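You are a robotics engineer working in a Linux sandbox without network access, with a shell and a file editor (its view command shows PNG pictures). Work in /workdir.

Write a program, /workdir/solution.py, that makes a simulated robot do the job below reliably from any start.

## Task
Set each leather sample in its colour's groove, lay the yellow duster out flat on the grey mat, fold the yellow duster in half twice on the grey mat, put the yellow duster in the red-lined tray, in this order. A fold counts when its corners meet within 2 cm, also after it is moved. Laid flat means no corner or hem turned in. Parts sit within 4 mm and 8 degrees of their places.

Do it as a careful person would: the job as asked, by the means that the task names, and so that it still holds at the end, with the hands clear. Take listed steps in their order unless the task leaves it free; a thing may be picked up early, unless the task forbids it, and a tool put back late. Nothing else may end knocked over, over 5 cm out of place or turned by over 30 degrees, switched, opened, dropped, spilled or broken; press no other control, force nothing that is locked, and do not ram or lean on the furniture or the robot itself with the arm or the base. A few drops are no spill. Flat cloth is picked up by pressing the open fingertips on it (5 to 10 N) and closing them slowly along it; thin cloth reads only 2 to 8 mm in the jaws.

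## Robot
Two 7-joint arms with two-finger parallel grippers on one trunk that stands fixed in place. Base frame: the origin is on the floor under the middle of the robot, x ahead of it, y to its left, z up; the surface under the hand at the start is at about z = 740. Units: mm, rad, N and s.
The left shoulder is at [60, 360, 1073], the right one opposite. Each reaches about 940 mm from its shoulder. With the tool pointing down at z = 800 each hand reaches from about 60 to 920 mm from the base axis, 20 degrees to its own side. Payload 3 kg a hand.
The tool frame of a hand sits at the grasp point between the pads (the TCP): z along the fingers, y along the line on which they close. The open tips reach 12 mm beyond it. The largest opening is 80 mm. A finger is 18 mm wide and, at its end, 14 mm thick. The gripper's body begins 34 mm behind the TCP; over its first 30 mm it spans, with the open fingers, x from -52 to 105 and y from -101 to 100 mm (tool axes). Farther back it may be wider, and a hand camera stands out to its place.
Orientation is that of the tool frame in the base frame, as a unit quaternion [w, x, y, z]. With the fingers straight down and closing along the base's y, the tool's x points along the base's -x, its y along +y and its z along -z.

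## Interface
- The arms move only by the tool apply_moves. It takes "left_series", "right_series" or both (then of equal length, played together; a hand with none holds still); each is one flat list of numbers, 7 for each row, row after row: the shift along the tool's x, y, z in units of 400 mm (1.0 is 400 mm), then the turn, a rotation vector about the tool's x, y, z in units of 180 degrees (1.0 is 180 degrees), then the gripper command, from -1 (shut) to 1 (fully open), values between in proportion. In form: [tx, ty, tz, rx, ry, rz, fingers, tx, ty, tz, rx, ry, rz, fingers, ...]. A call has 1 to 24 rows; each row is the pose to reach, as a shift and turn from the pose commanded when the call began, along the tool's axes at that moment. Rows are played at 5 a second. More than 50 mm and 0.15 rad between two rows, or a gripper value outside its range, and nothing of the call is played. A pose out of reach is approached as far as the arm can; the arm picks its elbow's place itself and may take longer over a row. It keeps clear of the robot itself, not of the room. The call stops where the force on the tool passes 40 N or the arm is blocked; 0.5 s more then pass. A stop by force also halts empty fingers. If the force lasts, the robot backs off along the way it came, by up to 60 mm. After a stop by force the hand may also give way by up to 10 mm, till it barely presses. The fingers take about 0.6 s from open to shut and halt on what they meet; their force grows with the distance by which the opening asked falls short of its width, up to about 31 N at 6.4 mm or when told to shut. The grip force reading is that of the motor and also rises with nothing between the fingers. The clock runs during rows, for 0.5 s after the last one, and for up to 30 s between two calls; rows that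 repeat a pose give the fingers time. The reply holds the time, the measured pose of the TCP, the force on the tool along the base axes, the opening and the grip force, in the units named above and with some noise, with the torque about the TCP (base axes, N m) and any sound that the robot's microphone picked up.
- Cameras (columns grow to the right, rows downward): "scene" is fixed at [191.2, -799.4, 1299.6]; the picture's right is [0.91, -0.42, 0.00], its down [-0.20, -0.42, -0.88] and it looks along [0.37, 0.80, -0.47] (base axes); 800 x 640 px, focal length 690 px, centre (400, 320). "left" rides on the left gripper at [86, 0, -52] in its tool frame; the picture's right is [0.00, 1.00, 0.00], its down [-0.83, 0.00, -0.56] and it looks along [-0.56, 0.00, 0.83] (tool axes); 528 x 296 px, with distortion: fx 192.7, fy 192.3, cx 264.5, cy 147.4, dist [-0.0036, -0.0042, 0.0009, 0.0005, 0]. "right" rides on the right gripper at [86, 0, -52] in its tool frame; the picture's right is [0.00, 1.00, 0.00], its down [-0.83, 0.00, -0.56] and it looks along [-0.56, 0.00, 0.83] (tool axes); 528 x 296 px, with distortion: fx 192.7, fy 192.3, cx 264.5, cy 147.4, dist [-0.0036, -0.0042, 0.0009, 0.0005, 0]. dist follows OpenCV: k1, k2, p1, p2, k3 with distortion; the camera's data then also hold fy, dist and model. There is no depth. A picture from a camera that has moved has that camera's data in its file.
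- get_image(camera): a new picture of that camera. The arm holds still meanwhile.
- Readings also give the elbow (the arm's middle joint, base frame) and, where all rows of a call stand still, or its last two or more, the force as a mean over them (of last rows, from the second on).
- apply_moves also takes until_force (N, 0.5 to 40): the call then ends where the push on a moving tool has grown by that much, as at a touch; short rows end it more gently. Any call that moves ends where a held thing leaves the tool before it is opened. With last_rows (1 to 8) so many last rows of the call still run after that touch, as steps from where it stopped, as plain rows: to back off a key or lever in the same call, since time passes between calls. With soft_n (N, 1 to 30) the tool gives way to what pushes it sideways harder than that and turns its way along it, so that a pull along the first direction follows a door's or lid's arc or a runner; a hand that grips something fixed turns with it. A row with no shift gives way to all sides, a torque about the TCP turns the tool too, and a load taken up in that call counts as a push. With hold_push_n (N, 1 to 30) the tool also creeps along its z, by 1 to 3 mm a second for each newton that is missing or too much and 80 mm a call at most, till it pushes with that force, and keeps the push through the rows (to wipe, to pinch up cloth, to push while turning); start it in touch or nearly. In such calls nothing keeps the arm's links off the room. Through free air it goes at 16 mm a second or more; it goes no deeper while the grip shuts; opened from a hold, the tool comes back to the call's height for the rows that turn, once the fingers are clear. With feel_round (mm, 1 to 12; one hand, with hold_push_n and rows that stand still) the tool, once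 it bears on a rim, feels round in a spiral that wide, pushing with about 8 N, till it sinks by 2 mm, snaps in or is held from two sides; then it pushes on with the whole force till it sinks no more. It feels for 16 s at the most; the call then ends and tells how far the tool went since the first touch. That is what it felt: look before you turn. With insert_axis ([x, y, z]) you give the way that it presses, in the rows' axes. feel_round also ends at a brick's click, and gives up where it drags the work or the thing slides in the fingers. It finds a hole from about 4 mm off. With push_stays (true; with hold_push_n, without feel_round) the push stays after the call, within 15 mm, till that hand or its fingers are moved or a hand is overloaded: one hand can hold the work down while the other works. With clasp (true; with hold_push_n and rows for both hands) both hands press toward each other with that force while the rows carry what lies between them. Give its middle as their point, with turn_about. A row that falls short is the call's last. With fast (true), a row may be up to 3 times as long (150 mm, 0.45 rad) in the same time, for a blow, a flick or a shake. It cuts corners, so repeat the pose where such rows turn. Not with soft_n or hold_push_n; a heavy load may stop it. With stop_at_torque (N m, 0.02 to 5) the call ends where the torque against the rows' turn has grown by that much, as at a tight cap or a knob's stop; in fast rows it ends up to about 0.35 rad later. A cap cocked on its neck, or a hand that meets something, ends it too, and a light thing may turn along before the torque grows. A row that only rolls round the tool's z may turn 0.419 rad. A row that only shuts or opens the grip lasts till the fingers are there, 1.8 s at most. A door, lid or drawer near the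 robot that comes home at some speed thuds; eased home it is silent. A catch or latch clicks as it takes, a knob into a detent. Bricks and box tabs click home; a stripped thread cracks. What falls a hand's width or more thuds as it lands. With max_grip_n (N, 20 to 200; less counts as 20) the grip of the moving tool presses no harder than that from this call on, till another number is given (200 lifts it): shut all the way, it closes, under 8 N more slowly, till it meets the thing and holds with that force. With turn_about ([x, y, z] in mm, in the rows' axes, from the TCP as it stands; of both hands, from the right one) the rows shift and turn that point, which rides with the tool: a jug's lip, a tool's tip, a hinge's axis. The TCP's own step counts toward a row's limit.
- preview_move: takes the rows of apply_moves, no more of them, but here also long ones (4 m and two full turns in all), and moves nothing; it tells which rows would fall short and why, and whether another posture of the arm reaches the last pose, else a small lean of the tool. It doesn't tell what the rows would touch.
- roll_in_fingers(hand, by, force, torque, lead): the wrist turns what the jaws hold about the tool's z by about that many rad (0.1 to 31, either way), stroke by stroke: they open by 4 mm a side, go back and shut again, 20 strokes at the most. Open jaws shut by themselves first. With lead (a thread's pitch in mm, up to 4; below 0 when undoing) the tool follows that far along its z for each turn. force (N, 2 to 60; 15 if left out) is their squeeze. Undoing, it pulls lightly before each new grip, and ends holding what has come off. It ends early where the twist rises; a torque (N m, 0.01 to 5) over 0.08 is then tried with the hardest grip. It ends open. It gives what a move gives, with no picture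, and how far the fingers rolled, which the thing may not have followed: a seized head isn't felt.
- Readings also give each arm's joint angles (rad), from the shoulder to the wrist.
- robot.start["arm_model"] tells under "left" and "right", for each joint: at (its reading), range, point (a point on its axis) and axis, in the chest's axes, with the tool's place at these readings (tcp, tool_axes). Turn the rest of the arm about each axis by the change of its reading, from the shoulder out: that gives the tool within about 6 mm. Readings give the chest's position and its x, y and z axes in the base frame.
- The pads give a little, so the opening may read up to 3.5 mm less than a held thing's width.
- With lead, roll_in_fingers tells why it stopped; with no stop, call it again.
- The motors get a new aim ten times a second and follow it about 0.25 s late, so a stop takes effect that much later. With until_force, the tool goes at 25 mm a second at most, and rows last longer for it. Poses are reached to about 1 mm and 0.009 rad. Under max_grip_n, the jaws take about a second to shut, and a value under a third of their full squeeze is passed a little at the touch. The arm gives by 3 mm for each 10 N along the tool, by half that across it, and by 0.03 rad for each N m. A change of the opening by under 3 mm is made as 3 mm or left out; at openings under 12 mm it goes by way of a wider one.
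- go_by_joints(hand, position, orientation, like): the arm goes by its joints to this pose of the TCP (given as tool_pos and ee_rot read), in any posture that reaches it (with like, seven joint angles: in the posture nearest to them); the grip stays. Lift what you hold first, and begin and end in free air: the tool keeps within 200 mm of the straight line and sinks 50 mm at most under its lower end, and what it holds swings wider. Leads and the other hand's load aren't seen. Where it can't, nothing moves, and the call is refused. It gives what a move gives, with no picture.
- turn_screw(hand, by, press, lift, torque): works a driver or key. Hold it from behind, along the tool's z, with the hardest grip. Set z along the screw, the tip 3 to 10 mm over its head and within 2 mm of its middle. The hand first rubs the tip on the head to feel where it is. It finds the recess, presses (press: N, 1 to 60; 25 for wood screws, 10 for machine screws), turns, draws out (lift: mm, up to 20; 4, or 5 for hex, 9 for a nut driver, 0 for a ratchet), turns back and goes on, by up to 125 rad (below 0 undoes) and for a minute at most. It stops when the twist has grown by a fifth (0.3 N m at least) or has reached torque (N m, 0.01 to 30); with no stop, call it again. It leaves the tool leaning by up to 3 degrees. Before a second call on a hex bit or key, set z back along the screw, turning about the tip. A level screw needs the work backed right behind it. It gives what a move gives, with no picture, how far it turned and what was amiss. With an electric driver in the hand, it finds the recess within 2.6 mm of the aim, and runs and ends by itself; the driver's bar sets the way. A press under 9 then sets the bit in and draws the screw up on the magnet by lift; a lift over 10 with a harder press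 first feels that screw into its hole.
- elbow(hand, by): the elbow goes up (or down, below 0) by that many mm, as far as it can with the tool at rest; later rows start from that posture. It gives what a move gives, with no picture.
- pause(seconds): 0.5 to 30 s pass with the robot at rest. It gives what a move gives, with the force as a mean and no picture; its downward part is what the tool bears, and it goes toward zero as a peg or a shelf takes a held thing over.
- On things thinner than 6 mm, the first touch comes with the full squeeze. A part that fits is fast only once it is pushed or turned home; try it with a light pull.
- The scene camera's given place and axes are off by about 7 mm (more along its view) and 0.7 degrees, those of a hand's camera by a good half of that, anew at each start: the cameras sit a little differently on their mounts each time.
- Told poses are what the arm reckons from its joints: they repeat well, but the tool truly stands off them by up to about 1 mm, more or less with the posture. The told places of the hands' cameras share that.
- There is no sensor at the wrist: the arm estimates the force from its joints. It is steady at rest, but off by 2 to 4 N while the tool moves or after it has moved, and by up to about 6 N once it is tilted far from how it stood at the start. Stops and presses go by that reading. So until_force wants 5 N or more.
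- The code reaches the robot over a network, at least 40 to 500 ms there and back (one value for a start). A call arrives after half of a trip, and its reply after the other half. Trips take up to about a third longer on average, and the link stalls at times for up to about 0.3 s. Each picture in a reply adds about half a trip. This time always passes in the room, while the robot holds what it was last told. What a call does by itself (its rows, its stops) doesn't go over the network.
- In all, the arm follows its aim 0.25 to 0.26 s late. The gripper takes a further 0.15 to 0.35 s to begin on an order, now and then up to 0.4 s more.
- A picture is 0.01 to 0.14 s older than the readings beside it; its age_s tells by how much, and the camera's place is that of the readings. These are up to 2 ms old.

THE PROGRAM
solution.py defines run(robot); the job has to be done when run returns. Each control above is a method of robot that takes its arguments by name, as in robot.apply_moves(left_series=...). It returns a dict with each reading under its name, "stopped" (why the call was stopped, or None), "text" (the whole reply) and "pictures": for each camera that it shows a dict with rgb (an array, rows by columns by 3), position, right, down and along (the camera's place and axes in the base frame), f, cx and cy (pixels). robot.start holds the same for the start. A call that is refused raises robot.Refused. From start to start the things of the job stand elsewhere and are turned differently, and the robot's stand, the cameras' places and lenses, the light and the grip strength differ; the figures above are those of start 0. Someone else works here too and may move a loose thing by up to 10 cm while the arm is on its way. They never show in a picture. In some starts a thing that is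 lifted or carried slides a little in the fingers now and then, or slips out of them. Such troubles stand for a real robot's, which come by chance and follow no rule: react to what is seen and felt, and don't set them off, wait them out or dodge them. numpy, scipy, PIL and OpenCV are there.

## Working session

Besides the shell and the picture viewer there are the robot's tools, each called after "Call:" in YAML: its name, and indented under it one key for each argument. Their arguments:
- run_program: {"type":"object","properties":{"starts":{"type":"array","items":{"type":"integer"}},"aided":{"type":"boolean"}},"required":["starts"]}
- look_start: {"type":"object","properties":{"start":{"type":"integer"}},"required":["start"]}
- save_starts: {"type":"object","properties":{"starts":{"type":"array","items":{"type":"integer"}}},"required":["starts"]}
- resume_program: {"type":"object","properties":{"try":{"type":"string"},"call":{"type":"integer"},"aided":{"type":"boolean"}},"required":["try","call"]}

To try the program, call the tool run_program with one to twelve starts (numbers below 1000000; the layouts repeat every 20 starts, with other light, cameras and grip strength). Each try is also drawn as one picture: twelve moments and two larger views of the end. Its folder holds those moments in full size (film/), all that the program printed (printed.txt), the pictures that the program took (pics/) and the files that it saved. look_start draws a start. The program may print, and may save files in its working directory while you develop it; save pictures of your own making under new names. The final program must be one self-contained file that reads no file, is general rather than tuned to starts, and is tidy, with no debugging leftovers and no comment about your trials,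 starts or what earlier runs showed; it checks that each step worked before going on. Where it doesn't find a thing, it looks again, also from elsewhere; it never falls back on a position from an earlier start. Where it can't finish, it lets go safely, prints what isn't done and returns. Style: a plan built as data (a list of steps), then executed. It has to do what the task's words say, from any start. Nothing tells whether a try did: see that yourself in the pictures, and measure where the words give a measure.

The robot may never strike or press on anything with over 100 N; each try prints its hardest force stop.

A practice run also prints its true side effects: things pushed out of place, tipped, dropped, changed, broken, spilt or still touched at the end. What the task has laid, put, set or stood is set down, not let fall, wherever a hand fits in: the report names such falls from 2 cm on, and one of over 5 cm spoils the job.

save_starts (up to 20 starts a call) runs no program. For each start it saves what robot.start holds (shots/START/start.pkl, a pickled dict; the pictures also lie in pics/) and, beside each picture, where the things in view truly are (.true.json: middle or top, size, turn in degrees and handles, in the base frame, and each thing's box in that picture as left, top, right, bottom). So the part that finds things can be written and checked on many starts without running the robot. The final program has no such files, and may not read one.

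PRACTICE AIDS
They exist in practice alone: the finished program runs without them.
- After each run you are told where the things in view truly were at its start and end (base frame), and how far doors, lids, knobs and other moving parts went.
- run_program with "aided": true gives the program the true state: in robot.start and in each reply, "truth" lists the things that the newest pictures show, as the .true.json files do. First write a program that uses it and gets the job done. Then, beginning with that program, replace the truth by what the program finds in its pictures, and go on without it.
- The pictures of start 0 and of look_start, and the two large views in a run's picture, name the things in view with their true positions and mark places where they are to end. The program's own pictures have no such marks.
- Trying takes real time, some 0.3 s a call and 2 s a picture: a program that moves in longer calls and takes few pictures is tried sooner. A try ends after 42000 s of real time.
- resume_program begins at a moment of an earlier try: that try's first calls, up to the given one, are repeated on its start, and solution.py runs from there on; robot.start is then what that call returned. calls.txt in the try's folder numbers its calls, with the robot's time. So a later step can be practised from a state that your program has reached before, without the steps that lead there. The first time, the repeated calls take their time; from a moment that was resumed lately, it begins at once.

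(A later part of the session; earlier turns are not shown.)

Call:
run_program:
  starts: [60,61,62,63,64,65,66,67,68,69]

```text
start 60: the program ran to its end; ended at 2032 s after 914 calls; force stops 0; side effects: none; picture: runs/127_start60/film.png
truly, at the start (base frame, mm): grooved sample board middle [410.0, -253.0, 746.0], turned -92.0 degrees; tan leather sample middle [680.0, -247.0, 745.0], turned -104.0 degrees; black leather sample middle [544.0, -278.0, 745.0], turned -98.0 degrees; red leather sample middle [678.0, -319.0, 745.0], turned 60.0 degrees; teal leather sample middle [543.0, -163.0, 745.0], turned -90.0 degrees; brown studded leather sample middle [561.0, -335.0, 745.0], turned -89.0 degrees; silver glitter leather sample middle [559.0, -234.0, 745.0], turned -80.0 degrees; pink glitter leather sample middle [698.0, -171.0, 746.0], turned 162.0 degrees; yellow duster middle [708.0, 388.0, 757.0], its own corners [[816.0, 420.0, 741.0], [794.0, 338.0, 748.0], [585.0, 387.0, 741.0], [716.0, 471.0, 742.0]], 27% lying open; grey mat top [517.0, 60.0, 742.0], turned 90.0 degrees; cloth tray top [435.0, 366.0, 744.0], turned -92.0 degrees; red-lined tray middle [435.0, 366.0, 752.0], turned -92.0 degrees; sample leaflet middle [863.0, -224.0, 873.0], turned -92.0 degrees; folded teal t-shirt middle [473.0, -502.0, 771.0], turned -89.0 degrees; folded teal t-shirt middle [476.0, -498.0, 750.0], turned -91.0 degrees; blue-lined tray middle [682.0, -505.0, 750.0], turned -90.0 degrees
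truly, at the end (base frame, mm): grooved sample board middle [411.0, -251.0, 746.0], turned -92.0 degrees; tan leather sample middle [414.0, -176.0, 753.0], turned -92.0 degrees; black leather sample middle [412.0, -201.0, 753.0], turned -92.0 degrees; red leather sample middle [413.0, -227.0, 753.0], turned -92.0 degrees; teal leather sample middle [410.0, -252.0, 753.0], turned -91.0 degrees; brown studded leather sample middle [410.0, -276.0, 753.0], turned -92.0 degrees; silver glitter leather sample middle [411.0, -302.0, 753.0], turned -93.0 degrees; pink glitter leather sample middle [409.0, -326.0, 753.0], turned -92.0 degrees; yellow duster middle [417.0, 366.0, 748.0], its own corners [[479.0, 287.0, 750.0], [472.0, 287.0, 747.0], [477.0, 297.0, 763.0], [479.0, 296.0, 764.0]], 26% lying open; grey mat top [517.0, 60.0, 742.0], turned 90.0 degrees; cloth tray top [435.0, 366.0, 744.0], turned -92.0 degrees; folded teal t-shirt middle [473.0, -502.0, 771.0], turned -89.0 degrees; folded teal t-shirt middle [476.0, -498.0, 750.0], turned -91.0 degrees; red-lined tray middle [435.0, 366.0, 752.0], turned -92.0 degrees; pink tin middle [457.0, -705.0, 755.0], turned -90.0 degrees; blue-lined tray middle [682.0, -505.0, 750.0], turned -90.0 degrees
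Could not lay the duster out flat on the mat yet: no corner has come free
Could not lay the duster out flat on the mat yet: no second corner has come free
The job is done.

start 61: the program ran to its end; ended at 742 s after 361 calls; force stops 0; side effects: none; picture: runs/127_start61/film.png
truly, at the start (base frame, mm): grooved sample board middle [433.0, -259.0, 746.0], turned -90.0 degrees; tan leather sample middle [560.0, -304.0, 745.0], turned -87.0 degrees; black leather sample middle [591.0, -262.0, 745.0], turned -99.0 degrees; red leather sample middle [718.0, -211.0, 745.0], turned 113.0 degrees; teal leather sample middle [556.0, -182.0, 745.0], turned 87.0 degrees; brown studded leather sample middle [698.0, -369.0, 745.0], turned 178.0 degrees; silver glitter leather sample middle [576.0, -219.0, 745.0], turned -87.0 degrees; pink glitter leather sample middle [730.0, -284.0, 745.0], turned 75.0 degrees; yellow duster middle [765.0, 397.0, 757.0], its own corners [[869.0, 418.0, 741.0], [850.0, 343.0, 752.0], [676.0, 407.0, 741.0], [736.0, 491.0, 742.0]], 26% lying open; grey mat top [567.0, 60.0, 742.0], turned 90.0 degrees; cloth tray top [470.0, 390.0, 744.0], turned -90.0 degrees; red-lined tray middle [470.0, 390.0, 752.0], turned -90.0 degrees; folded teal t-shirt middle [522.0, -502.0, 771.0], turned -89.0 degrees; folded teal t-shirt middle [525.0, -498.0, 750.0], turned -91.0 degrees; sample leaflet middle [911.0, -151.0, 873.0], turned -91.0 degrees; blue-lined tray middle [732.0, -505.0, 750.0], turned -90.0 degrees
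truly, at the end (base frame, mm): grooved sample board middle [433.0, -259.0, 746.0], turned -90.0 degrees; tan leather sample middle [433.0, -184.0, 753.0], turned -91.0 degrees; black leather sample middle [433.0, -209.0, 753.0], turned -90.0 degrees; red leather sample middle [433.0, -234.0, 753.0], turned -90.0 degrees; teal leather sample middle [432.0, -259.0, 753.0], turned -90.0 degrees; brown studded leather sample middle [432.0, -284.0, 753.0], turned -90.0 degrees; silver glitter leather sample middle [433.0, -309.0, 753.0], turned -90.0 degrees; pink glitter leather sample middle [432.0, -334.0, 753.0], turned -91.0 degrees; yellow duster middle [465.0, 395.0, 747.0], its own corners [[544.0, 331.0, 749.0], [539.0, 332.0, 745.0], [532.0, 331.0, 759.0], [542.0, 338.0, 749.0]], 26% lying open; grey mat top [567.0, 60.0, 742.0], turned 90.0 degrees; cloth tray top [470.0, 390.0, 744.0], turned -90.0 degrees; folded teal t-shirt middle [522.0, -502.0, 771.0], turned -89.0 degrees; red-lined tray middle [470.0, 390.0, 752.0], turned -90.0 degrees; folded teal t-shirt middle [525.0, -498.0, 750.0], turned -91.0 degrees; pink tin middle [507.0, -705.0, 755.0], turned -90.0 degrees; blue-lined tray middle [732.0, -505.0, 750.0], turned -90.0 degrees
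The job is done.

start 62: the program ran to its end; ended at 846 s after 444 calls; force stops 0; side effects: none; picture: runs/127_start62/film.png
truly, at the start (base frame, mm): grooved sample board middle [391.0, -242.0, 748.0], turned -99.0 degrees; tan leather sample middle [664.0, -307.0, 745.0], turned -116.0 degrees; black leather sample middle [562.0, -320.0, 745.0], turned -89.0 degrees; red leather sample middle [670.0, -403.0, 745.0], turned 8.0 degrees; teal leather sample middle [554.0, -217.0, 745.0], turned -91.0 degrees; brown studded leather sample middle [553.0, -375.0, 745.0], turned -88.0 degrees; silver glitter leather sample middle [534.0, -254.0, 745.0], turned -99.0 degrees; pink glitter leather sample middle [686.0, -218.0, 745.0], turned -83.0 degrees; yellow duster middle [717.0, 316.0, 755.0], its own corners [[803.0, 372.0, 741.0], [813.0, 291.0, 744.0], [628.0, 329.0, 744.0], [679.0, 407.0, 741.0]], 26% lying open; grey mat top [517.0, 10.0, 742.0], turned 90.0 degrees; cloth tray top [435.0, 311.0, 744.0], turned -92.0 degrees; sample leaflet middle [864.0, -266.0, 873.0], turned -89.0 degrees; red-lined tray middle [435.0, 311.0, 752.0], turned -92.0 degrees; blue-lined tray middle [682.0, -555.0, 750.0], turned -90.0 degrees; folded teal t-shirt middle [473.0, -552.0, 771.0], turned -89.0 degrees; folded teal t-shirt middle [476.0, -548.0, 750.0], turned -91.0 degrees
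truly, at the end (base frame, mm): grooved sample board middle [392.0, -241.0, 748.0], turned -98.0 degrees; tan leather sample middle [402.0, -167.0, 755.0], turned -99.0 degrees; black leather sample middle [399.0, -192.0, 755.0], turned -98.0 degrees; red leather sample middle [395.0, -216.0, 755.0], turned -98.0 degrees; teal leather sample middle [392.0, -240.0, 754.0], turned -98.0 degrees; brown studded leather sample middle [388.0, -266.0, 754.0], turned -97.0 degrees; silver glitter leather sample middle [385.0, -290.0, 754.0], turned -98.0 degrees; pink glitter leather sample middle [381.0, -316.0, 753.0], turned -98.0 degrees; yellow duster middle [420.0, 315.0, 747.0], its own corners [[485.0, 239.0, 745.0], [482.0, 243.0, 745.0], [476.0, 238.0, 758.0], [484.0, 238.0, 755.0]], 26% lying open; grey mat top [517.0, 10.0, 742.0], turned 90.0 degrees; cloth tray top [435.0, 311.0, 744.0], turned -92.0 degrees; folded teal t-shirt middle [473.0, -552.0, 771.0], turned -89.0 degrees; folded teal t-shirt middle [476.0, -548.0, 750.0], turned -91.0 degrees; red-lined tray middle [435.0, 311.0, 752.0], turned -92.0 degrees; blue-lined tray middle [682.0, -555.0, 750.0], turned -90.0 degrees; pink tin middle [457.0, -755.0, 755.0], turned -90.0 degrees
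The job is done.

start 63: the program ran to its end; ended at 691 s after 355 calls; force stops 0; side effects: none; picture: runs/127_start63/film.png
truly, at the start (base frame, mm): grooved sample board middle [460.0, -303.0, 746.0], turned -86.0 degrees; tan leather sample middle [723.0, -274.0, 745.0], turned -87.0 degrees; black leather sample middle [593.0, -318.0, 745.0], turned -86.0 degrees; red leather sample middle [697.0, -321.0, 745.0], turned -96.0 degrees; teal leather sample middle [639.0, -208.0, 745.0], turned -81.0 degrees; brown studded leather sample middle [707.0, -381.0, 745.0], turned -104.0 degrees; silver glitter leather sample middle [589.0, -264.0, 745.0], turned -105.0 degrees; pink glitter leather sample middle [748.0, -233.0, 745.0], turned -88.0 degrees; yellow duster middle [758.0, 339.0, 756.0], its own corners [[829.0, 402.0, 741.0], [861.0, 340.0, 748.0], [675.0, 329.0, 741.0], [761.0, 431.0, 741.0]], 25% lying open; grey mat top [567.0, 10.0, 742.0], turned 90.0 degrees; cloth tray top [484.0, 319.0, 744.0], turned -88.0 degrees; red-lined tray middle [484.0, 319.0, 752.0], turned -88.0 degrees; folded teal t-shirt middle [522.0, -552.0, 771.0], turned -89.0 degrees; folded teal t-shirt middle [525.0, -548.0, 750.0], turned -91.0 degrees; sample leaflet middle [920.0, -207.0, 873.0], turned -91.0 degrees; blue-lined tray middle [732.0, -555.0, 750.0], turned -90.0 degrees
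truly, at the end (base frame, mm): grooved sample board middle [460.0, -303.0, 746.0], turned -86.0 degrees; tan leather sample middle [455.0, -228.0, 753.0], turned -85.0 degrees; black leather sample middle [456.0, -253.0, 753.0], turned -86.0 degrees; red leather sample middle [458.0, -279.0, 753.0], turned -86.0 degrees; teal leather sample middle [459.0, -303.0, 753.0], turned -85.0 degrees; brown studded leather sample middle [461.0, -328.0, 753.0], turned -87.0 degrees; silver glitter leather sample middle [464.0, -354.0, 753.0], turned -87.0 degrees; pink glitter leather sample middle [464.0, -378.0, 753.0], turned -86.0 degrees; yellow duster middle [473.0, 323.0, 748.0], its own corners [[553.0, 262.0, 745.0], [552.0, 261.0, 750.0], [544.0, 259.0, 756.0], [544.0, 258.0, 745.0]], 25% lying open; grey mat top [567.0, 10.0, 742.0], turned 90.0 degrees; cloth tray top [484.0, 319.0, 744.0], turned -88.0 degrees; folded teal t-shirt middle [522.0, -552.0, 771.0], turned -89.0 degrees; folded teal t-shirt middle [525.0, -548.0, 750.0], turned -91.0 degrees; red-lined tray middle [484.0, 319.0, 752.0], turned -88.0 degrees; pink tin middle [507.0, -755.0, 755.0], turned -90.0 degrees; blue-lined tray middle [732.0, -555.0, 750.0], turned -90.0 degrees
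The job is done.

start 64: the program ran to its end; ended at 626 s after 346 calls; force stops 0; side effects: none; picture: runs/127_start64/film.png
truly, at the start (base frame, mm): grooved sample board middle [403.0, -454.0, 746.0], turned -87.0 degrees; tan leather sample middle [704.0, -443.0, 745.0], turned -90.0 degrees; black leather sample middle [551.0, -465.0, 745.0], turned -84.0 degrees; red leather sample middle [651.0, -532.0, 745.0], turned -103.0 degrees; teal leather sample middle [554.0, -370.0, 745.0], turned 71.0 degrees; brown studded leather sample middle [546.0, -520.0, 745.0], turned -117.0 degrees; silver glitter leather sample middle [545.0, -428.0, 745.0], turned -90.0 degrees; pink glitter leather sample middle [699.0, -375.0, 745.0], turned -87.0 degrees; yellow duster middle [703.0, 198.0, 756.0], its own corners [[764.0, 268.0, 741.0], [796.0, 193.0, 741.0], [627.0, 170.0, 741.0], [678.0, 280.0, 741.0]], 26% lying open; grey mat top [517.0, -140.0, 742.0], turned 90.0 degrees; cloth tray top [435.0, 183.0, 744.0], turned -90.0 degrees; red-lined tray middle [435.0, 183.0, 752.0], turned -90.0 degrees; sample leaflet middle [870.0, -458.0, 873.0], turned -90.0 degrees; folded teal t-shirt middle [473.0, -702.0, 771.0], turned -89.0 degrees; folded teal t-shirt middle [476.0, -698.0, 750.0], turned -91.0 degrees; blue-lined tray middle [682.0, -705.0, 750.0], turned -90.0 degrees
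truly, at the end (base frame, mm): grooved sample board middle [403.0, -454.0, 746.0], turned -87.0 degrees; tan leather sample middle [397.0, -379.0, 753.0], turned -87.0 degrees; black leather sample middle [400.0, -403.0, 753.0], turned -87.0 degrees; red leather sample middle [400.0, -429.0, 753.0], turned -87.0 degrees; teal leather sample middle [403.0, -454.0, 753.0], turned -87.0 degrees; brown studded leather sample middle [405.0, -479.0, 753.0], turned -87.0 degrees; silver glitter leather sample middle [405.0, -504.0, 753.0], turned -86.0 degrees; pink glitter leather sample middle [407.0, -529.0, 753.0], turned -87.0 degrees; yellow duster middle [425.0, 190.0, 747.0], its own corners [[504.0, 125.0, 748.0], [497.0, 121.0, 745.0], [494.0, 129.0, 760.0], [501.0, 130.0, 759.0]], 26% lying open; grey mat top [517.0, -140.0, 742.0], turned 90.0 degrees; cloth tray top [435.0, 183.0, 744.0], turned -90.0 degrees; folded teal t-shirt middle [473.0, -702.0, 771.0], turned -89.0 degrees; folded teal t-shirt middle [476.0, -698.0, 750.0], turned -91.0 degrees; red-lined tray middle [435.0, 183.0, 752.0], turned -90.0 degrees; blue-lined tray middle [682.0, -705.0, 750.0], turned -90.0 degrees
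The job is done.

start 65: the program ran to its end; ended at 802 s after 397 calls; force stops 0; side effects: none; picture: runs/127_start65/film.png
truly, at the start (base frame, mm): grooved sample board middle [435.0, -215.0, 748.0], turned 81.0 degrees; tan leather sample middle [639.0, -195.0, 747.0], turned 20.0 degrees; black leather sample middle [488.0, -374.0, 745.0], turned -118.0 degrees; red leather sample middle [657.0, -318.0, 745.0], turned 100.0 degrees; teal leather sample middle [563.0, -209.0, 746.0], turned -44.0 degrees; brown studded leather sample middle [608.0, -379.0, 745.0], turned -86.0 degrees; silver glitter leather sample middle [623.0, -273.0, 745.0], turned -93.0 degrees; pink glitter leather sample middle [744.0, -260.0, 745.0], turned -119.0 degrees; yellow duster middle [758.0, 369.0, 756.0], its own corners [[832.0, 403.0, 741.0], [857.0, 330.0, 748.0], [661.0, 350.0, 741.0], [689.0, 439.0, 741.0]], 29% lying open; grey mat top [567.0, 10.0, 742.0], turned 90.0 degrees; cloth tray top [486.0, 311.0, 744.0], turned -88.0 degrees; folded teal t-shirt middle [523.0, -552.0, 771.0], turned -89.0 degrees; folded teal t-shirt middle [526.0, -548.0, 750.0], turned -91.0 degrees; red-lined tray middle [486.0, 311.0, 752.0], turned -88.0 degrees; sample leaflet middle [916.0, -205.0, 873.0], turned -90.0 degrees; blue-lined tray middle [732.0, -555.0, 750.0], turned -90.0 degrees
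truly, at the end (base frame, mm): grooved sample board middle [435.0, -248.0, 748.0], turned 81.0 degrees; tan leather sample middle [423.0, -321.0, 753.0], turned 81.0 degrees; black leather sample middle [428.0, -297.0, 754.0], turned 81.0 degrees; red leather sample middle [431.0, -272.0, 754.0], turned 81.0 degrees; teal leather sample middle [436.0, -247.0, 754.0], turned 82.0 degrees; brown studded leather sample middle [439.0, -223.0, 755.0], turned 82.0 degrees; silver glitter leather sample middle [443.0, -198.0, 755.0], turned 82.0 degrees; pink glitter leather sample middle [447.0, -174.0, 755.0], turned 81.0 degrees; yellow duster middle [477.0, 316.0, 747.0], its own corners [[557.0, 256.0, 745.0], [559.0, 264.0, 747.0], [550.0, 258.0, 759.0], [552.0, 254.0, 745.0]], 26% lying open; grey mat top [567.0, 10.0, 742.0], turned 90.0 degrees; cloth tray top [486.0, 311.0, 744.0], turned -88.0 degrees; folded teal t-shirt middle [523.0, -552.0, 771.0], turned -89.0 degrees; folded teal t-shirt middle [526.0, -548.0, 750.0], turned -91.0 degrees; red-lined tray middle [486.0, 311.0, 752.0], turned -88.0 degrees; pink tin middle [507.0, -755.0, 755.0], turned -90.0 degrees; blue-lined tray middle [732.0, -555.0, 750.0], turned -90.0 degrees
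The job is done.

start 66: the program ran to its end; ended at 5531 s after 2252 calls; force stops 4, the hardest at 77 N; side effects: none; picture: runs/127_start66/film.png
truly, at the start (base frame, mm): grooved sample board middle [345.0, -317.0, 748.0], turned -80.0 degrees; tan leather sample middle [697.0, -302.0, 745.0], turned 176.0 degrees; black leather sample middle [543.0, -418.0, 745.0], turned -80.0 degrees; red leather sample middle [642.0, -485.0, 745.0], turned -106.0 degrees; teal leather sample middle [505.0, -327.0, 745.0], turned -99.0 degrees; brown studded leather sample middle [439.0, -485.0, 745.0], turned -79.0 degrees; silver glitter leather sample middle [499.0, -376.0, 745.0], turned -85.0 degrees; pink glitter leather sample middle [604.0, -336.0, 745.0], turned -35.0 degrees; yellow duster middle [638.0, 241.0, 757.0], its own corners [[724.0, 275.0, 741.0], [723.0, 190.0, 741.0], [563.0, 280.0, 741.0], [645.0, 333.0, 741.0]], 22% lying open; grey mat top [467.0, -90.0, 742.0], turned 90.0 degrees; cloth tray top [387.0, 206.0, 744.0], turned -91.0 degrees; folded teal t-shirt middle [423.0, -652.0, 771.0], turned -89.0 degrees; folded teal t-shirt middle [426.0, -648.0, 750.0], turned -91.0 degrees; red-lined tray middle [387.0, 206.0, 752.0], turned -91.0 degrees; blue-lined tray middle [632.0, -655.0, 750.0], turned -90.0 degrees; sample leaflet middle [816.0, -305.0, 873.0], turned -90.0 degrees
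truly, at the end (base frame, mm): grooved sample board middle [344.0, -335.0, 748.0], turned -82.0 degrees; tan leather sample middle [333.0, -262.0, 755.0], turned -82.0 degrees; black leather sample middle [336.0, -287.0, 755.0], turned -81.0 degrees; red leather sample middle [341.0, -311.0, 755.0], turned -82.0 degrees; teal leather sample middle [345.0, -335.0, 754.0], turned -82.0 degrees; brown studded leather sample middle [346.0, -360.0, 754.0], turned -80.0 degrees; silver glitter leather sample middle [351.0, -385.0, 754.0], turned -81.0 degrees; pink glitter leather sample middle [355.0, -409.0, 753.0], turned -81.0 degrees; yellow duster middle [462.0, -67.0, 745.0], its own corners [[427.0, -216.0, 743.0], [396.0, -212.0, 755.0], [391.0, 73.0, 743.0], [427.0, 81.0, 743.0]], 47% lying open; grey mat top [467.0, -90.0, 742.0], turned 90.0 degrees; cloth tray top [386.0, 207.0, 744.0], turned -90.0 degrees; folded teal t-shirt middle [423.0, -652.0, 771.0], turned -89.0 degrees; folded teal t-shirt middle [426.0, -648.0, 750.0], turned -91.0 degrees; red-lined tray middle [386.0, 207.0, 752.0], turned -90.0 degrees; blue-lined tray middle [632.0, -655.0, 750.0], turned -90.0 degrees; pink tin middle [407.0, -855.0, 755.0], turned -90.0 degrees
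Could not lay the duster out flat on the mat yet: no second corner has come free
Could not lay the duster out flat on the mat yet: an arm can't follow the way
Not done: fold the duster in half
Not done: fold the duster in half again
Not done: put the duster in the red-lined tray
Not done: see that the samples still sit in their grooves

start 67: the program ran to its end; ended at 688 s after 310 calls; force stops 0; side effects: none; picture: runs/127_start67/film.png
truly, at the start (base frame, mm): grooved sample board middle [369.0, -308.0, 746.0], turned -90.0 degrees; tan leather sample middle [618.0, -331.0, 745.0], turned -99.0 degrees; black leather sample middle [506.0, -332.0, 745.0], turned -90.0 degrees; red leather sample middle [610.0, -214.0, 746.0], turned 174.0 degrees; teal leather sample middle [507.0, -218.0, 745.0], turned -106.0 degrees; brown studded leather sample middle [278.0, -276.0, 745.0], turned -1.0 degrees; silver glitter leather sample middle [496.0, -293.0, 745.0], turned -78.0 degrees; pink glitter leather sample middle [563.0, -394.0, 745.0], turned 97.0 degrees; yellow duster middle [630.0, 337.0, 755.0], its own corners [[705.0, 374.0, 741.0], [728.0, 296.0, 748.0], [556.0, 352.0, 741.0], [573.0, 405.0, 741.0]], 28% lying open; grey mat top [467.0, 10.0, 742.0], turned 90.0 degrees; cloth tray top [377.0, 334.0, 744.0], turned -91.0 degrees; red-lined tray middle [377.0, 334.0, 752.0], turned -91.0 degrees; sample leaflet middle [805.0, -232.0, 873.0], turned -86.0 degrees; folded teal t-shirt middle [422.0, -552.0, 771.0], turned -89.0 degrees; folded teal t-shirt middle [425.0, -548.0, 750.0], turned -91.0 degrees
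truly, at the end (base frame, mm): grooved sample board middle [351.0, -283.0, 746.0], turned -90.0 degrees; tan leather sample middle [350.0, -209.0, 753.0], turned -90.0 degrees; black leather sample middle [350.0, -233.0, 753.0], turned -90.0 degrees; red leather sample middle [350.0, -258.0, 753.0], turned -89.0 degrees; teal leather sample middle [351.0, -284.0, 753.0], turned -90.0 degrees; brown studded leather sample middle [278.0, -276.0, 745.0], turned -1.0 degrees; silver glitter leather sample middle [351.0, -333.0, 753.0], turned -90.0 degrees; pink glitter leather sample middle [352.0, -359.0, 753.0], turned -91.0 degrees; yellow duster middle [630.0, 337.0, 755.0], its own corners [[705.0, 374.0, 741.0], [728.0, 296.0, 748.0], [556.0, 352.0, 741.0], [573.0, 405.0, 741.0]], 28% lying open; grey mat top [467.0, 10.0, 742.0], turned 90.0 degrees; cloth tray top [377.0, 334.0, 744.0], turned -91.0 degrees; folded teal t-shirt middle [422.0, -552.0, 771.0], turned -89.0 degrees; folded teal t-shirt middle [425.0, -548.0, 750.0], turned -91.0 degrees; red-lined tray middle [377.0, 334.0, 752.0], turned -91.0 degrees; blue-lined tray middle [632.0, -555.0, 750.0], turned -90.0 degrees; pink tin middle [407.0, -755.0, 755.0], turned -90.0 degrees
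Could not set leather sample 7 of 7 in its groove yet: a sample can't be brought into the open
Could not set leather sample 7 of 7 in its groove yet: a sample is not where it was seen
Could not set leather sample 7 of 7 in its groove yet: a sample is not where it was seen
Could not set leather sample 7 of 7 in its groove yet: a sample is not where it was seen
Could not set leather sample 7 of 7 in its groove yet: a sample is not where it was seen
Could not set leather sample 7 of 7 in its groove yet: a sample is not where it was seen
Could not set leather sample 7 of 7 in its groove yet: no loose sample is found
Could not set leather sample 7 of 7 in its groove yet: a sample is not where it was seen
Not done: set leather sample 7 of 7 in its groove
Not done: make room on the mat
Not done: lay the duster out flat on the mat
Not done: fold the duster in half
Not done: fold the duster in half again
Not done: put the duster in the red-lined tray
Not done: see that the samples still sit in their grooves

start 68: the program ran to its end; ended at 683 s after 360 calls; force stops 0; side effects: none; picture: runs/127_start68/film.png
truly, at the start (base frame, mm): grooved sample board middle [512.0, -200.0, 748.0], turned 109.0 degrees; tan leather sample middle [776.0, -293.0, 745.0], turned -94.0 degrees; black leather sample middle [656.0, -348.0, 745.0], turned -92.0 degrees; red leather sample middle [795.0, -345.0, 745.0], turned -91.0 degrees; teal leather sample middle [474.0, -371.0, 745.0], turned -101.0 degrees; brown studded leather sample middle [714.0, -391.0, 745.0], turned 93.0 degrees; silver glitter leather sample middle [668.0, -302.0, 745.0], turned -100.0 degrees; pink glitter leather sample middle [775.0, -244.0, 745.0], turned 105.0 degrees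; yellow duster middle [827.0, 297.0, 759.0], its own corners [[906.0, 349.0, 741.0], [915.0, 251.0, 748.0], [754.0, 309.0, 743.0], [841.0, 380.0, 741.0]], 26% lying open; grey mat top [617.0, 10.0, 742.0], turned 90.0 degrees; cloth tray top [532.0, 339.0, 744.0], turned -91.0 degrees; red-lined tray middle [532.0, 339.0, 752.0], turned -91.0 degrees; folded teal t-shirt middle [573.0, -552.0, 771.0], turned -89.0 degrees; folded teal t-shirt middle [576.0, -548.0, 750.0], turned -91.0 degrees; sample leaflet middle [961.0, -277.0, 873.0], turned -88.0 degrees
truly, at the end (base frame, mm): grooved sample board middle [507.0, -237.0, 748.0], turned 104.0 degrees; tan leather sample middle [525.0, -309.0, 753.0], turned 104.0 degrees; black leather sample middle [520.0, -285.0, 754.0], turned 105.0 degrees; red leather sample middle [512.0, -261.0, 754.0], turned 104.0 degrees; teal leather sample middle [507.0, -236.0, 754.0], turned 104.0 degrees; brown studded leather sample middle [501.0, -212.0, 755.0], turned 104.0 degrees; silver glitter leather sample middle [495.0, -188.0, 755.0], turned 104.0 degrees; pink glitter leather sample middle [489.0, -165.0, 755.0], turned 104.0 degrees; yellow duster middle [522.0, 343.0, 747.0], its own corners [[600.0, 282.0, 749.0], [599.0, 278.0, 747.0], [589.0, 275.0, 756.0], [591.0, 276.0, 745.0]], 25% lying open; grey mat top [617.0, 10.0, 742.0], turned 90.0 degrees; cloth tray top [532.0, 339.0, 744.0], turned -91.0 degrees; folded teal t-shirt middle [573.0, -552.0, 771.0], turned -89.0 degrees; red-lined tray middle [532.0, 339.0, 752.0], turned -91.0 degrees; folded teal t-shirt middle [576.0, -548.0, 750.0], turned -91.0 degrees; pink tin middle [557.0, -755.0, 755.0], turned -90.0 degrees
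The job is done.

start 69: the program ran to its end; ended at 548 s after 335 calls; force stops 0; side effects: none; picture: runs/127_start69/film.png
truly, at the start (base frame, mm): grooved sample board middle [339.0, -302.0, 746.0], turned -90.0 degrees; tan leather sample middle [605.0, -315.0, 745.0], turned 170.0 degrees; black leather sample middle [500.0, -313.0, 745.0], turned -101.0 degrees; red leather sample middle [660.0, -298.0, 745.0], turned 10.0 degrees; teal leather sample middle [484.0, -214.0, 745.0], turned -92.0 degrees; brown studded leather sample middle [465.0, -356.0, 745.0], turned -91.0 degrees; silver glitter leather sample middle [471.0, -261.0, 745.0], turned -76.0 degrees; pink glitter leather sample middle [598.0, -196.0, 746.0], turned 76.0 degrees; yellow duster middle [642.0, 346.0, 756.0], its own corners [[724.0, 390.0, 741.0], [744.0, 319.0, 747.0], [533.0, 359.0, 741.0], [657.0, 443.0, 743.0]], 29% lying open; grey mat top [467.0, 10.0, 742.0], turned 90.0 degrees; cloth tray top [387.0, 308.0, 744.0], turned -91.0 degrees; red-lined tray middle [387.0, 308.0, 752.0], turned -91.0 degrees; sample leaflet middle [822.0, -164.0, 873.0], turned -93.0 degrees
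truly, at the end (base frame, mm): grooved sample board middle [339.0, -302.0, 746.0], turned -90.0 degrees; tan leather sample middle [339.0, -227.0, 753.0], turned -90.0 degrees; black leather sample middle [339.0, -252.0, 753.0], turned -90.0 degrees; red leather sample middle [660.0, -298.0, 745.0], turned 10.0 degrees; teal leather sample middle [340.0, -302.0, 753.0], turned -91.0 degrees; brown studded leather sample middle [526.0, 7.0, 747.0], turned -89.0 degrees; silver glitter leather sample middle [352.0, -351.0, 756.0], turned -100.0 degrees; pink glitter leather sample middle [585.0, -54.0, 747.0], turned -89.0 degrees; yellow duster middle [642.0, 346.0, 756.0], its own corners [[724.0, 390.0, 741.0], [744.0, 319.0, 747.0], [533.0, 359.0, 741.0], [657.0, 443.0, 743.0]], 29% lying open; grey mat top [467.0, 10.0, 742.0], turned 90.0 degrees; cloth tray top [387.0, 308.0, 744.0], turned -91.0 degrees; folded teal t-shirt middle [423.0, -552.0, 771.0], turned -89.0 degrees; folded teal t-shirt middle [426.0, -548.0, 750.0], turned -91.0 degrees; red-lined tray middle [387.0, 308.0, 752.0], turned -91.0 degrees; blue-lined tray middle [632.0, -555.0, 750.0], turned -90.0 degrees; pink tin middle [407.0, -755.0, 755.0], turned -90.0 degrees
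Could not set leather sample 1 of 7 in its groove yet: the sample did not go into its groove
Could not set leather sample 1 of 7 in its groove yet: the hand does not reach the spot
Could not set leather sample 4 of 7 in its groove yet: the sample did not go into its groove
Could not set leather sample 4 of 7 in its groove yet: the sample did not go into its groove
Could not set leather sample 4 of 7 in its groove yet: the sample did not go into its groove
Could not set leather sample 4 of 7 in its groove yet: the sample did not go into its groove
Could not set leather sample 4 of 7 in its groove yet: the sample did not go into its groove
Could not set leather sample 4 of 7 in its groove yet: the sample did not go into its groove
Could not set leather sample 4 of 7 in its groove yet: the sample did not go into its groove
Could not set leather sample 4 of 7 in its groove yet: the sample did not go into its groove
Not done: set leather sample 4 of 7 in its groove
Not done: set leather sample 5 of 7 in its groove
Not done: set leather sample 6 of 7 in its groove
Not done: set leather sample 7 of 7 in its groove
Not done: make room on the mat
Not done: lay the duster out flat on the mat
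Not done: fold the duster in half
Not done: fold the duster in half again
Not done: put the duster in the red-lined tray
Not done: see that the samples still sit in their grooves
```

```bash
cd /workdir/src; cat samples.py
```

```text
# ---------------------------------------------------------------- the samples

Hold = namedtuple("Hold", "pose drop")     # a held sample's pose in the hand's level frame; its underside below the TCP


class Sorter:
    """Sets the samples in their grooves, with the right hand."""

    HAND = "right"
    SEARCH_SPOTS = ((-70, -290), (140, -290), (130, -60), (-70, -60), (140, -480), (-70, -480), (30, 120))
    BITE = 4.0          # the fingertips' height over a held sample's underside
    CARRY = 62.0        # the TCP's height over the table while a sample is carried
    OPENING = 16.0
    USUAL_LEAN, MOST_LEAN = 12, 20

    def __init__(self, site):
        self.site, self.arms = site, site.arms
        self.board = None
        self.dots = None
        self.loose = []     # where loose samples were last seen
        self.vain = []      # where a close look has shown no sample
        self.stray = None   # the pose of a sample that lies on top of the board
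        self.filled = set()
        self.pressed = set()    # the filled grooves whose samples have been felt to lie deep enough
        self.sure = False   # whether the board has been checked since a sample was last handled
        self.slid = False

    @property
    def empty(self):
        return [number for number in range(len(GROOVE_APEXES)) if number not in self.filled]

    def look_from(self, pose):
        self.site.travel(self.HAND, pose, self.CARRY)
        return self.arms.look(self.HAND)

    def hand_yaw(self, sample_yaw):
        """The hand's yaw for taking a sample, such that the wrist is at ease when it is over the grooves."""
        at_board = 30 + wrap(self.board.pose[2] + 60, 180)
        return yaw_facing(self.HAND, heading(at_board + sample_yaw - self.board.pose[2]))

    # ---- the board

    def view_board(self, board):
        """Looks down on the board at its supposed pose. Returns the view, or None if the board isn't there."""
        view = self.look_from(vantage(at(board.pose, board.top), 210, 30 + wrap(board.pose[2] + 60, 180)))
        rough = spot_board(view, self.site.table, board.pose)
        if rough is None or length((rough.pose - board.pose)[:2]) > 30:
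            return None
        board = board._replace(pose=rough.pose)
        if self.empty:
            board = fit_board(view, board, self.empty, 1.5 * len(self.empty))
        if board is None:
            return None
        self.board, self.site.board = board, board.pose
        return view

    def find_board(self):
        """Finds the board, where it was last seen or by looking round, and returns a view of it from above."""
        view = self.board and self.view_board(self.board)
        for spot in self.SEARCH_SPOTS:
            if view is None:
                rough = spot_board(self.look_from(vantage(self.site.point(*spot), 340, 0)), self.site.table)
                view = rough and self.view_board(rough)
        if view is None:
            raise Hitch("the grooved board is not found")
        return view

    def check_board(self):
        """Reads the dots' colours, and sees which grooves hold their samples and whether one lies on the wood."""
        view = self.find_board()
        if self.dots is None:
            self.dots = self.board.dot_tones(view)
        for number, (dot, contents) in enumerate(zip(self.dots, self.board.groove_tones(view))):
            if tone_gap(dot, GROOVE_TONE) > 0.3:
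                there = np.all(tone_gap(contents, dot) < tone_gap(contents, GROOVE_TONE))
                self.filled = self.filled | {number} if there else self.filled - {number}
        self.stray = spot_stray(view, self.board)
        if self.stray is not None:
            self.filled -= {number for number in self.filled
                            if length((self.board.groove(number)[0] - self.stray)[:2]) < 12}
        self.pressed &= self.filled
        self.sure = True
        print('check', sorted(self.filled), 'stray %.2f' % spot_stray.info)  #DBG

    def seated(self, count):
        return self.sure and self.stray is None and len(self.pressed) >= count

    def still_seated(self):
        self.site.stand_back(["left"])
        self.check_board()
        return self.seated(len(GROOVE_APEXES))

    # ---- finding a sample

    def is_loose(self, sample):
        off_board = square_distance(local(sample.pose, self.board.pose), BOARD_HALF_SIZE) > 3
        least = 0.6 if on_mat(sample.pose, self.site.mat) < 0 else 0.75
        return off_board and sample.quality > least and min(faded_gap(sample.tone, dot) for dot in self.dots) < 0.25

    def find_samples(self):
        """Looks round till as many loose samples are seen as there are empty grooves."""
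        site, seen = self.site, []
        for count, spot in enumerate(self.SEARCH_SPOTS, 1):
            view = self.look_from(vantage(site.point(*spot), 340, 0))
            if site.leaflet is None:
                site.leaflet = spot_leaflet(view, site.mat, site.table)
            seen += [sample for sample in spot_samples(view, site.mat, site.table, view.eye, 640)
                     if self.is_loose(sample) and all(length((sample.pose - pose)[:2]) > 25 for pose in self.vain)]
            seen.sort(key=lambda sample: -sample.quality)
            seen = [one for i, one in enumerate(seen)
                    if all(length((one.pose - other.pose)[:2]) > 15 for other in seen[:i])]
            if len(seen) >= len(self.empty) and count > 1:
                break
        self.loose = [sample.pose for sample in seen[:len(self.empty)]]
        print('seen', len(seen), count, site.leaflet)  #DBG
        if not self.loose:
            self.vain = []
            raise Hitch("no loose sample is found")

    def room(self, grasp):
        """How far the hand would stay from the leaflet at this grasp; none if the arm can't reach it."""
        feasible = -100 < grasp.turn[0] < 195 and within_reach(self.HAND, grasp)
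        return self.site.clearance(grasp.pos, grasp.turn) if feasible else -math.inf

    def close_look(self, pose):
        """Measures the sample last seen at the pose, from straight over it. Returns it and its groove's number."""
        site = self.site
        for _ in range(3):
            yaw = 45 + wrap(pose[2] + 45, 180)
            if -100 < self.hand_yaw(pose[2]) < 195:
                yaw = self.hand_yaw(pose[2])
            over = site.clear_of_leaflet(at(pose[:2] + 12 * heading(yaw), site.table + 85))
            view = self.look_from(To(over, (yaw, 0, 0), self.OPENING))
            sample = fit_sample(view, pose, site.mat, site.table)
            if not (sample and self.is_loose(sample)):
                near = filter(self.is_loose, spot_samples(view, site.mat, site.table, pose, 360))
                sample = min(near, key=lambda sample: length((sample.pose - pose)[:2]), default=None)
            if sample is None:
                break
            pose, change = sample.pose, sample.pose - pose
            if length(change[:2]) < 12 and abs(wrap(change[2])) < 12:
                self.loose = [other for other in self.loose if length((other - pose)[:2]) > 15]
                return pose, int(np.argmin(tone_gap(sample.tone, self.dots)))
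        self.vain.append(pose)
        raise Hitch("a sample is not where it was seen")

    def rake(self, pose):
        """Draws a sample a little away from the leaflet with the shut fingertips, but never against the mat's edge."""
        site, arms, hand = self.site, self.arms, self.HAND
        spine = placed(arc_points(np.linspace(-1, 1, 44) * SAMPLE_HALF_LENGTH), pose)
        back = -heading(site.leaflet[2])
        pull = min(12 - self.room(self.roomiest_grasp(pose, self.USUAL_LEAN)), 28)
        while pull > 4 and on_mat(spine + pull * back, site.mat).min() < 12:
            pull -= 2
        if pull <= 4:
            return False
        spine = local(spine, site.leaflet)
        hooks = [vec(spine[np.abs(spine[:, 1] - y) < 17, 0].max() + 14, y) for y in spine[:, 1]]
        hook = min(hooks, key=lambda hook: 10 * max(hook[0] + 7, 0) + abs(hook[1] - spine[:, 1].mean()))
        hook[0] = min(hook[0], -9)
        turn = (site.leaflet[2], -11, 0)
        start = at(placed(hook, site.leaflet), site.table + 4) - TIP * attitude(turn)[:, 2]
        site.travel(hand, To(start + (0, 0, 16), turn, 0), self.CARRY)
        arms.go(hand, To(start), step=3, until_force=6)
        arms.go(hand, To(arms.pos(hand) + at((pull + 2) * back, 0)), step=4, until_force=12)
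        print('rake', hook, pull, arms.pos(hand) - start)  #DBG
        arms.go(hand, To(arms.pos(hand) - at(2 * back, -20)))
        return True

    def fetch(self, pose):
        """Moves a sample that can't be taken as its groove needs it to the mat. Returns where to look for it."""
        if self.room(self.roomiest_grasp(pose, self.USUAL_LEAN)) < 2 and self.rake(pose):
            return pose
        grasps = [self.roomiest_grasp(pose, lean) for lean in range(self.MOST_LEAN + 1)]
        grasp = next((grasp for grasp in grasps if self.room(grasp) > 2), grasps[-1])
        if self.room(grasp) < -5:
            raise Hitch("a sample lies too close to the leaflet")
        print('fetch', grasp.turn, self.room(grasp), end=' ')  #DBG
        self.take(grasp)
        yaw = 30 if abs(wrap(grasp.turn[0] - self.hand_yaw(pose[2]))) < 90 else -60
        return np.r_[self.set_on_mat((yaw, grasp.turn[1], 0)), pose[2] + yaw - grasp.turn[0]]

    def next_sample(self):
        """The pose of a loose sample that the upright hand can take, and its groove's number."""
        if not self.loose:
            self.find_samples()
        self.loose.sort(key=lambda pose: (min(self.room(self.grasp(pose)), 15), -length((pose - self.board.pose)[:2])))
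        pose = self.loose.pop()
        for _ in range(6):
            pose, number = self.close_look(pose)
            if self.room(self.grasp(pose)) > 6:
                return pose, number
            pose = self.fetch(pose)
        raise Hitch("a sample can't be brought into the open")

    # ---- picking up

    def grasp(self, pose):
        site = self.site
        height = ground_under(pose, site.mat, site.table) + self.BITE + TIP
        return To(at(pose, height), (self.hand_yaw(pose[2]), 0, 0), self.OPENING)

    def roomiest_grasp(self, pose, lean):
        """The better of the two grasps of a sample with the hand leaning away from the leaflet."""
        site, grasps = self.site, []
        away = vec(-1, 0) if site.leaflet is None else -heading(site.leaflet[2])
        shoulder = at(pose, ground_under(pose, site.mat, site.table) + 0.75 * SAMPLE_HEIGHT)
        for offset in (90, -90):
            turn = leaning((yaw_facing(self.HAND, heading(pose[2] + offset)), 0, 0), away, lean)
            axes = attitude(turn)
            tips = shoulder + np.array([(x, y, 0) for x in (-9, 9) for y in (-18, 18)]) @ axes.T
            ground = site.table + MAT_THICKNESS * (on_mat(tips, site.mat) < 2)
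            depth = min(np.min(tips[:, 2] - ground) - 0.4, 0.75 * SAMPLE_HEIGHT - self.BITE)
            grasps.append(To(shoulder + (depth - TIP) * axes[:, 2], turn, 13))
        return max(grasps, key=lambda grasp: min(self.room(grasp), 20) - abs(grasp.turn[0] - 45) / 100)

    def take(self, grasp):
        """Lowers the open fingers to the grasp, or as far as they go, shuts them and lifts what they hold."""
        site, arms, hand = self.site, self.arms, self.HAND
        above = grasp.pos - 14 * attitude(grasp.turn)[:, 2]
        site.travel(hand, grasp._replace(pos=above), self.CARRY)
        arms.go(hand, grasp, step=4, until_force=7)
        short = arms.pos(hand)[2] - grasp.pos[2]
        self.sure = False
        arms.go(hand, To(grip=4), To(grip=0))
        print('took %.1f' % short, arms.width(hand), end=' ')  #DBG
        if not 1.5 < arms.width(hand) < 12:
            raise Hitch("the fingers did not close on the sample")
        lifted = at(above, site.table + self.CARRY)
        arms.go(hand, To(above), To(lifted), To(site.clear_of_leaflet(lifted)), step=20)
        return short

    def pick(self, pose):
        """Takes a sample by its middle, and measures how it sits in the fingers."""
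        site, arms, hand = self.site, self.arms, self.HAND
        grasp = self.grasp(pose)
        drop = TIP + self.BITE + self.take(grasp)
        frame = np.r_[arms.pos(hand)[:2], arms.turn(hand)[0]]

        def posed(change):
            yaw = frame[2] + wrap(pose[2] - grasp.turn[0]) + math.degrees(change[0] / ARC_RADIUS)
            grip = frame[:2] + change[1] * leftward(heading(frame[2]))
            return np.r_[grip - placed(arc_points(change[0]), vec(0, 0, yaw)), yaw]

        seen = fit_outline(arms.look(hand), site.mat, site.table, arms.pos(hand)[2] - drop, posed, 2)
        held = seen.pose if seen and seen.quality > 0.6 else posed(np.zeros(2))
        # A shift of a millimetre or two may as well be the picture's error; a larger one is a slip.
        held -= (held - posed(np.zeros(2))) * np.clip((4 - length((held - frame)[:2])) / 4, 0, 0.45)
        hold = Hold(np.r_[local(held, frame), held[2] - frame[2]], drop)
        print('hold', hold.pose.round(1), '%.1f' % drop, seen and round(seen.quality, 2), end=' ')  #DBG
        return hold

    def take_off_board(self, pose):
        """Moves a sample that lies badly on the board to the mat, where it can be taken properly."""
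        turn = (45 + wrap(pose[2] + 45, 180), 0, 0)
        self.take(To(at(pose, self.board.top + TIP + 1.5), turn, 14))
        self.loose.append(np.r_[self.set_on_mat(turn), pose[2]])

    # ---- setting down

    def over_groove(self, number, hold, height, aside=0.0):
        """The hand's pose that has the held sample's underside at that height over the top of its groove."""
        groove, top = self.board.groove(number)
        yaw = yaw_facing(self.HAND, heading(groove[2] - hold.pose[2]))
        spot = placed(vec(aside, 0), groove) - placed(hold.pose[:2], vec(0, 0, yaw))
        return To(at(spot, top + height + hold.drop), (yaw, 0, 0))

    def aim(self, number, hold):
        """Holds the sample beside its groove and measures the board from there; False if the board has moved."""
        view = self.look_from(self.over_groove(number, hold, 14, aside=11))
        rough = spot_board(view, self.site.table, self.board.pose)
        board = rough and np.array_equal(rough.pose, self.board.pose) and fit_board(view, self.board, self.empty, 1.0)
        print('aim %.2f' % spot_board.info, board and (board.pose - self.board.pose).round(1), *fit_board.info, end=' ')  #DBG
        self.board = board or self.board
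        return bool(board)

    def insert(self, number, hold):
        arms, hand = self.arms, self.HAND
        if not self.aim(number, hold):
            self.find_board()
            self.aim(number, hold)
        home = self.over_groove(number, hold, TIP + 1.2 - hold.drop)
        arms.go(hand, self.over_groove(number, hold, 8), self.over_groove(number, hold, 3))
        arms.go(hand, home, step=2, until_force=5)
        print('short %.1f' % (arms.pos(hand)[2] - home.pos[2]), 'w', arms.width(hand), end=' ')  #DBG
        if arms.pos(hand)[2] > home.pos[2] + 2.2 or arms.width(hand) < 1.5:
            raise Hitch("the sample did not go into its groove")
        self.release()
        self.filled.add(number)

    def release(self):
        here = self.arms.pos(self.HAND)
        self.arms.go(self.HAND, To(here + (0, 0, 0.5), grip=12), To(here + (0, 0, 20)))

    def set_on_mat(self, turn):
        """Sets the held sample on a free spot of the mat, and returns that spot."""
        site, arms, hand = self.site, self.arms, self.HAND
        spots = [site.point(x, y) for x in (60, 0, 120) for y in (-60, 0, 60)]
        others = self.loose + [self.board.pose]
        spot = max(spots, key=lambda spot: min(min(length(spot[:2] - other[:2]) for other in others), 170))
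        site.travel(hand, To(spot + (0, 0, TIP + 16), turn), self.CARRY)
        arms.go(hand, To(spot + (0, 0, TIP + 2)), step=2, until_force=5)
        self.release()
        return spot[:2]

    def let_go(self):
        """Sets down on the mat whatever the hand holds, and leaves the hand open in free air."""
        site, arms, hand = self.site, self.arms, self.HAND
        if arms.grip[hand] < 8 and 1.5 < arms.width(hand) < 14:
            self.set_on_mat((arms.turn(hand)[0], 0, 0))
            self.loose = []
        here = arms.pos(hand)
        arms.go(hand, To(at(here, max(here[2], site.table + self.CARRY)), grip=self.OPENING))

    def press_home(self, number):
        """Presses on both ends of a sample in its groove. Tells whether it then lies at its proper depth."""
        site, arms, hand = self.site, self.arms, self.HAND
        groove, top = self.board.groove(number)
        spot, turn = placed(vec(4.5, 0), groove), (45 + wrap(groove[2] - 45, 180), 0, 0)
        level = top + SAMPLE_HEIGHT - GROOVE_DEPTH + TIP
        site.travel(hand, To(at(spot, level + 10), turn, 50), BOARD_HEIGHT + 28)
        for _ in range(2):
            felt = arms.touch(hand, spot, turn, level - 2.5, level + 8)
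            print('%.1f' % (felt[2] - level), end=' ')  #DBG
            if felt[2] < level + 2.8:
                break
            shifts = [placed(vec(x, y), vec(0, 0, groove[2])) for x, y in ((0, 2), (0, -2), (1.5, 0), (-1.5, 0), (0, 0))]
            arms.go(hand, *(To(felt + at(shift, -1)) for shift in shifts), To(at(spot, level + 10)), step=2)
            self.sure = False
        arms.go(hand, To(at(spot, level + 12)))
        return felt[2] < level + 2.8

    def set_next(self):
        """Sets one more sample in its groove, and checks it by touch and by sight."""
        if not self.sure:
            self.check_board()
        if self.stray is not None:
            self.take_off_board(self.stray)
        elif self.empty and self.filled == self.pressed:
            pose, number = self.next_sample()
            print(NAMES[number][:3], 't %.0f' % self.arms.reading['time_s'], end=' ')  #DBG
            self.filled.discard(number)
            self.pressed.discard(number)
            self.insert(number, self.pick(pose))
        for number in self.filled - self.pressed:
            if self.press_home(number):
                self.pressed.add(number)
            else:
                self.take_off_board(self.board.groove(number)[0])
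        self.check_board()

    # ---- making room for the duster

    def intrusion(self):
        """How far the board reaches into the part of the mat that the duster needs."""
        return self.site.extent(self.board.pose, BOARD_HALF_SIZE)[1] + 138

    def has_made_room(self):
        return self.slid or self.intrusion() < 8

    def make_room(self):
        """Slides the board a little way off the mat with the shut fingertips."""
        site, arms, hand, pose = self.site, self.arms, self.HAND, self.board.pose
        away = heading(site.mat[2] - 90)
        reach = next(reach for reach in range(200) if square_distance(local(pose[:2] - reach * away, pose), BOARD_HALF_SIZE) > 0)
        start, turn = at(pose[:2] - (reach + 20) * away, site.contact[hand] + 4), (site.mat[2] + 90, 0, 0)
        site.travel(hand, To(start, turn, 0), self.CARRY)
        self.slid = True
        arms.go(hand, To(start + at((9 + min(self.intrusion(), 34)) * away, 0)), step=4, until_force=15)
        arms.go(hand, To(arms.pos(hand) - at(10 * away, 0)), To(site.raised(hand)))
        self.check_board()
        print('slid', self.board.pose - pose, self.intrusion())  #DBG
```

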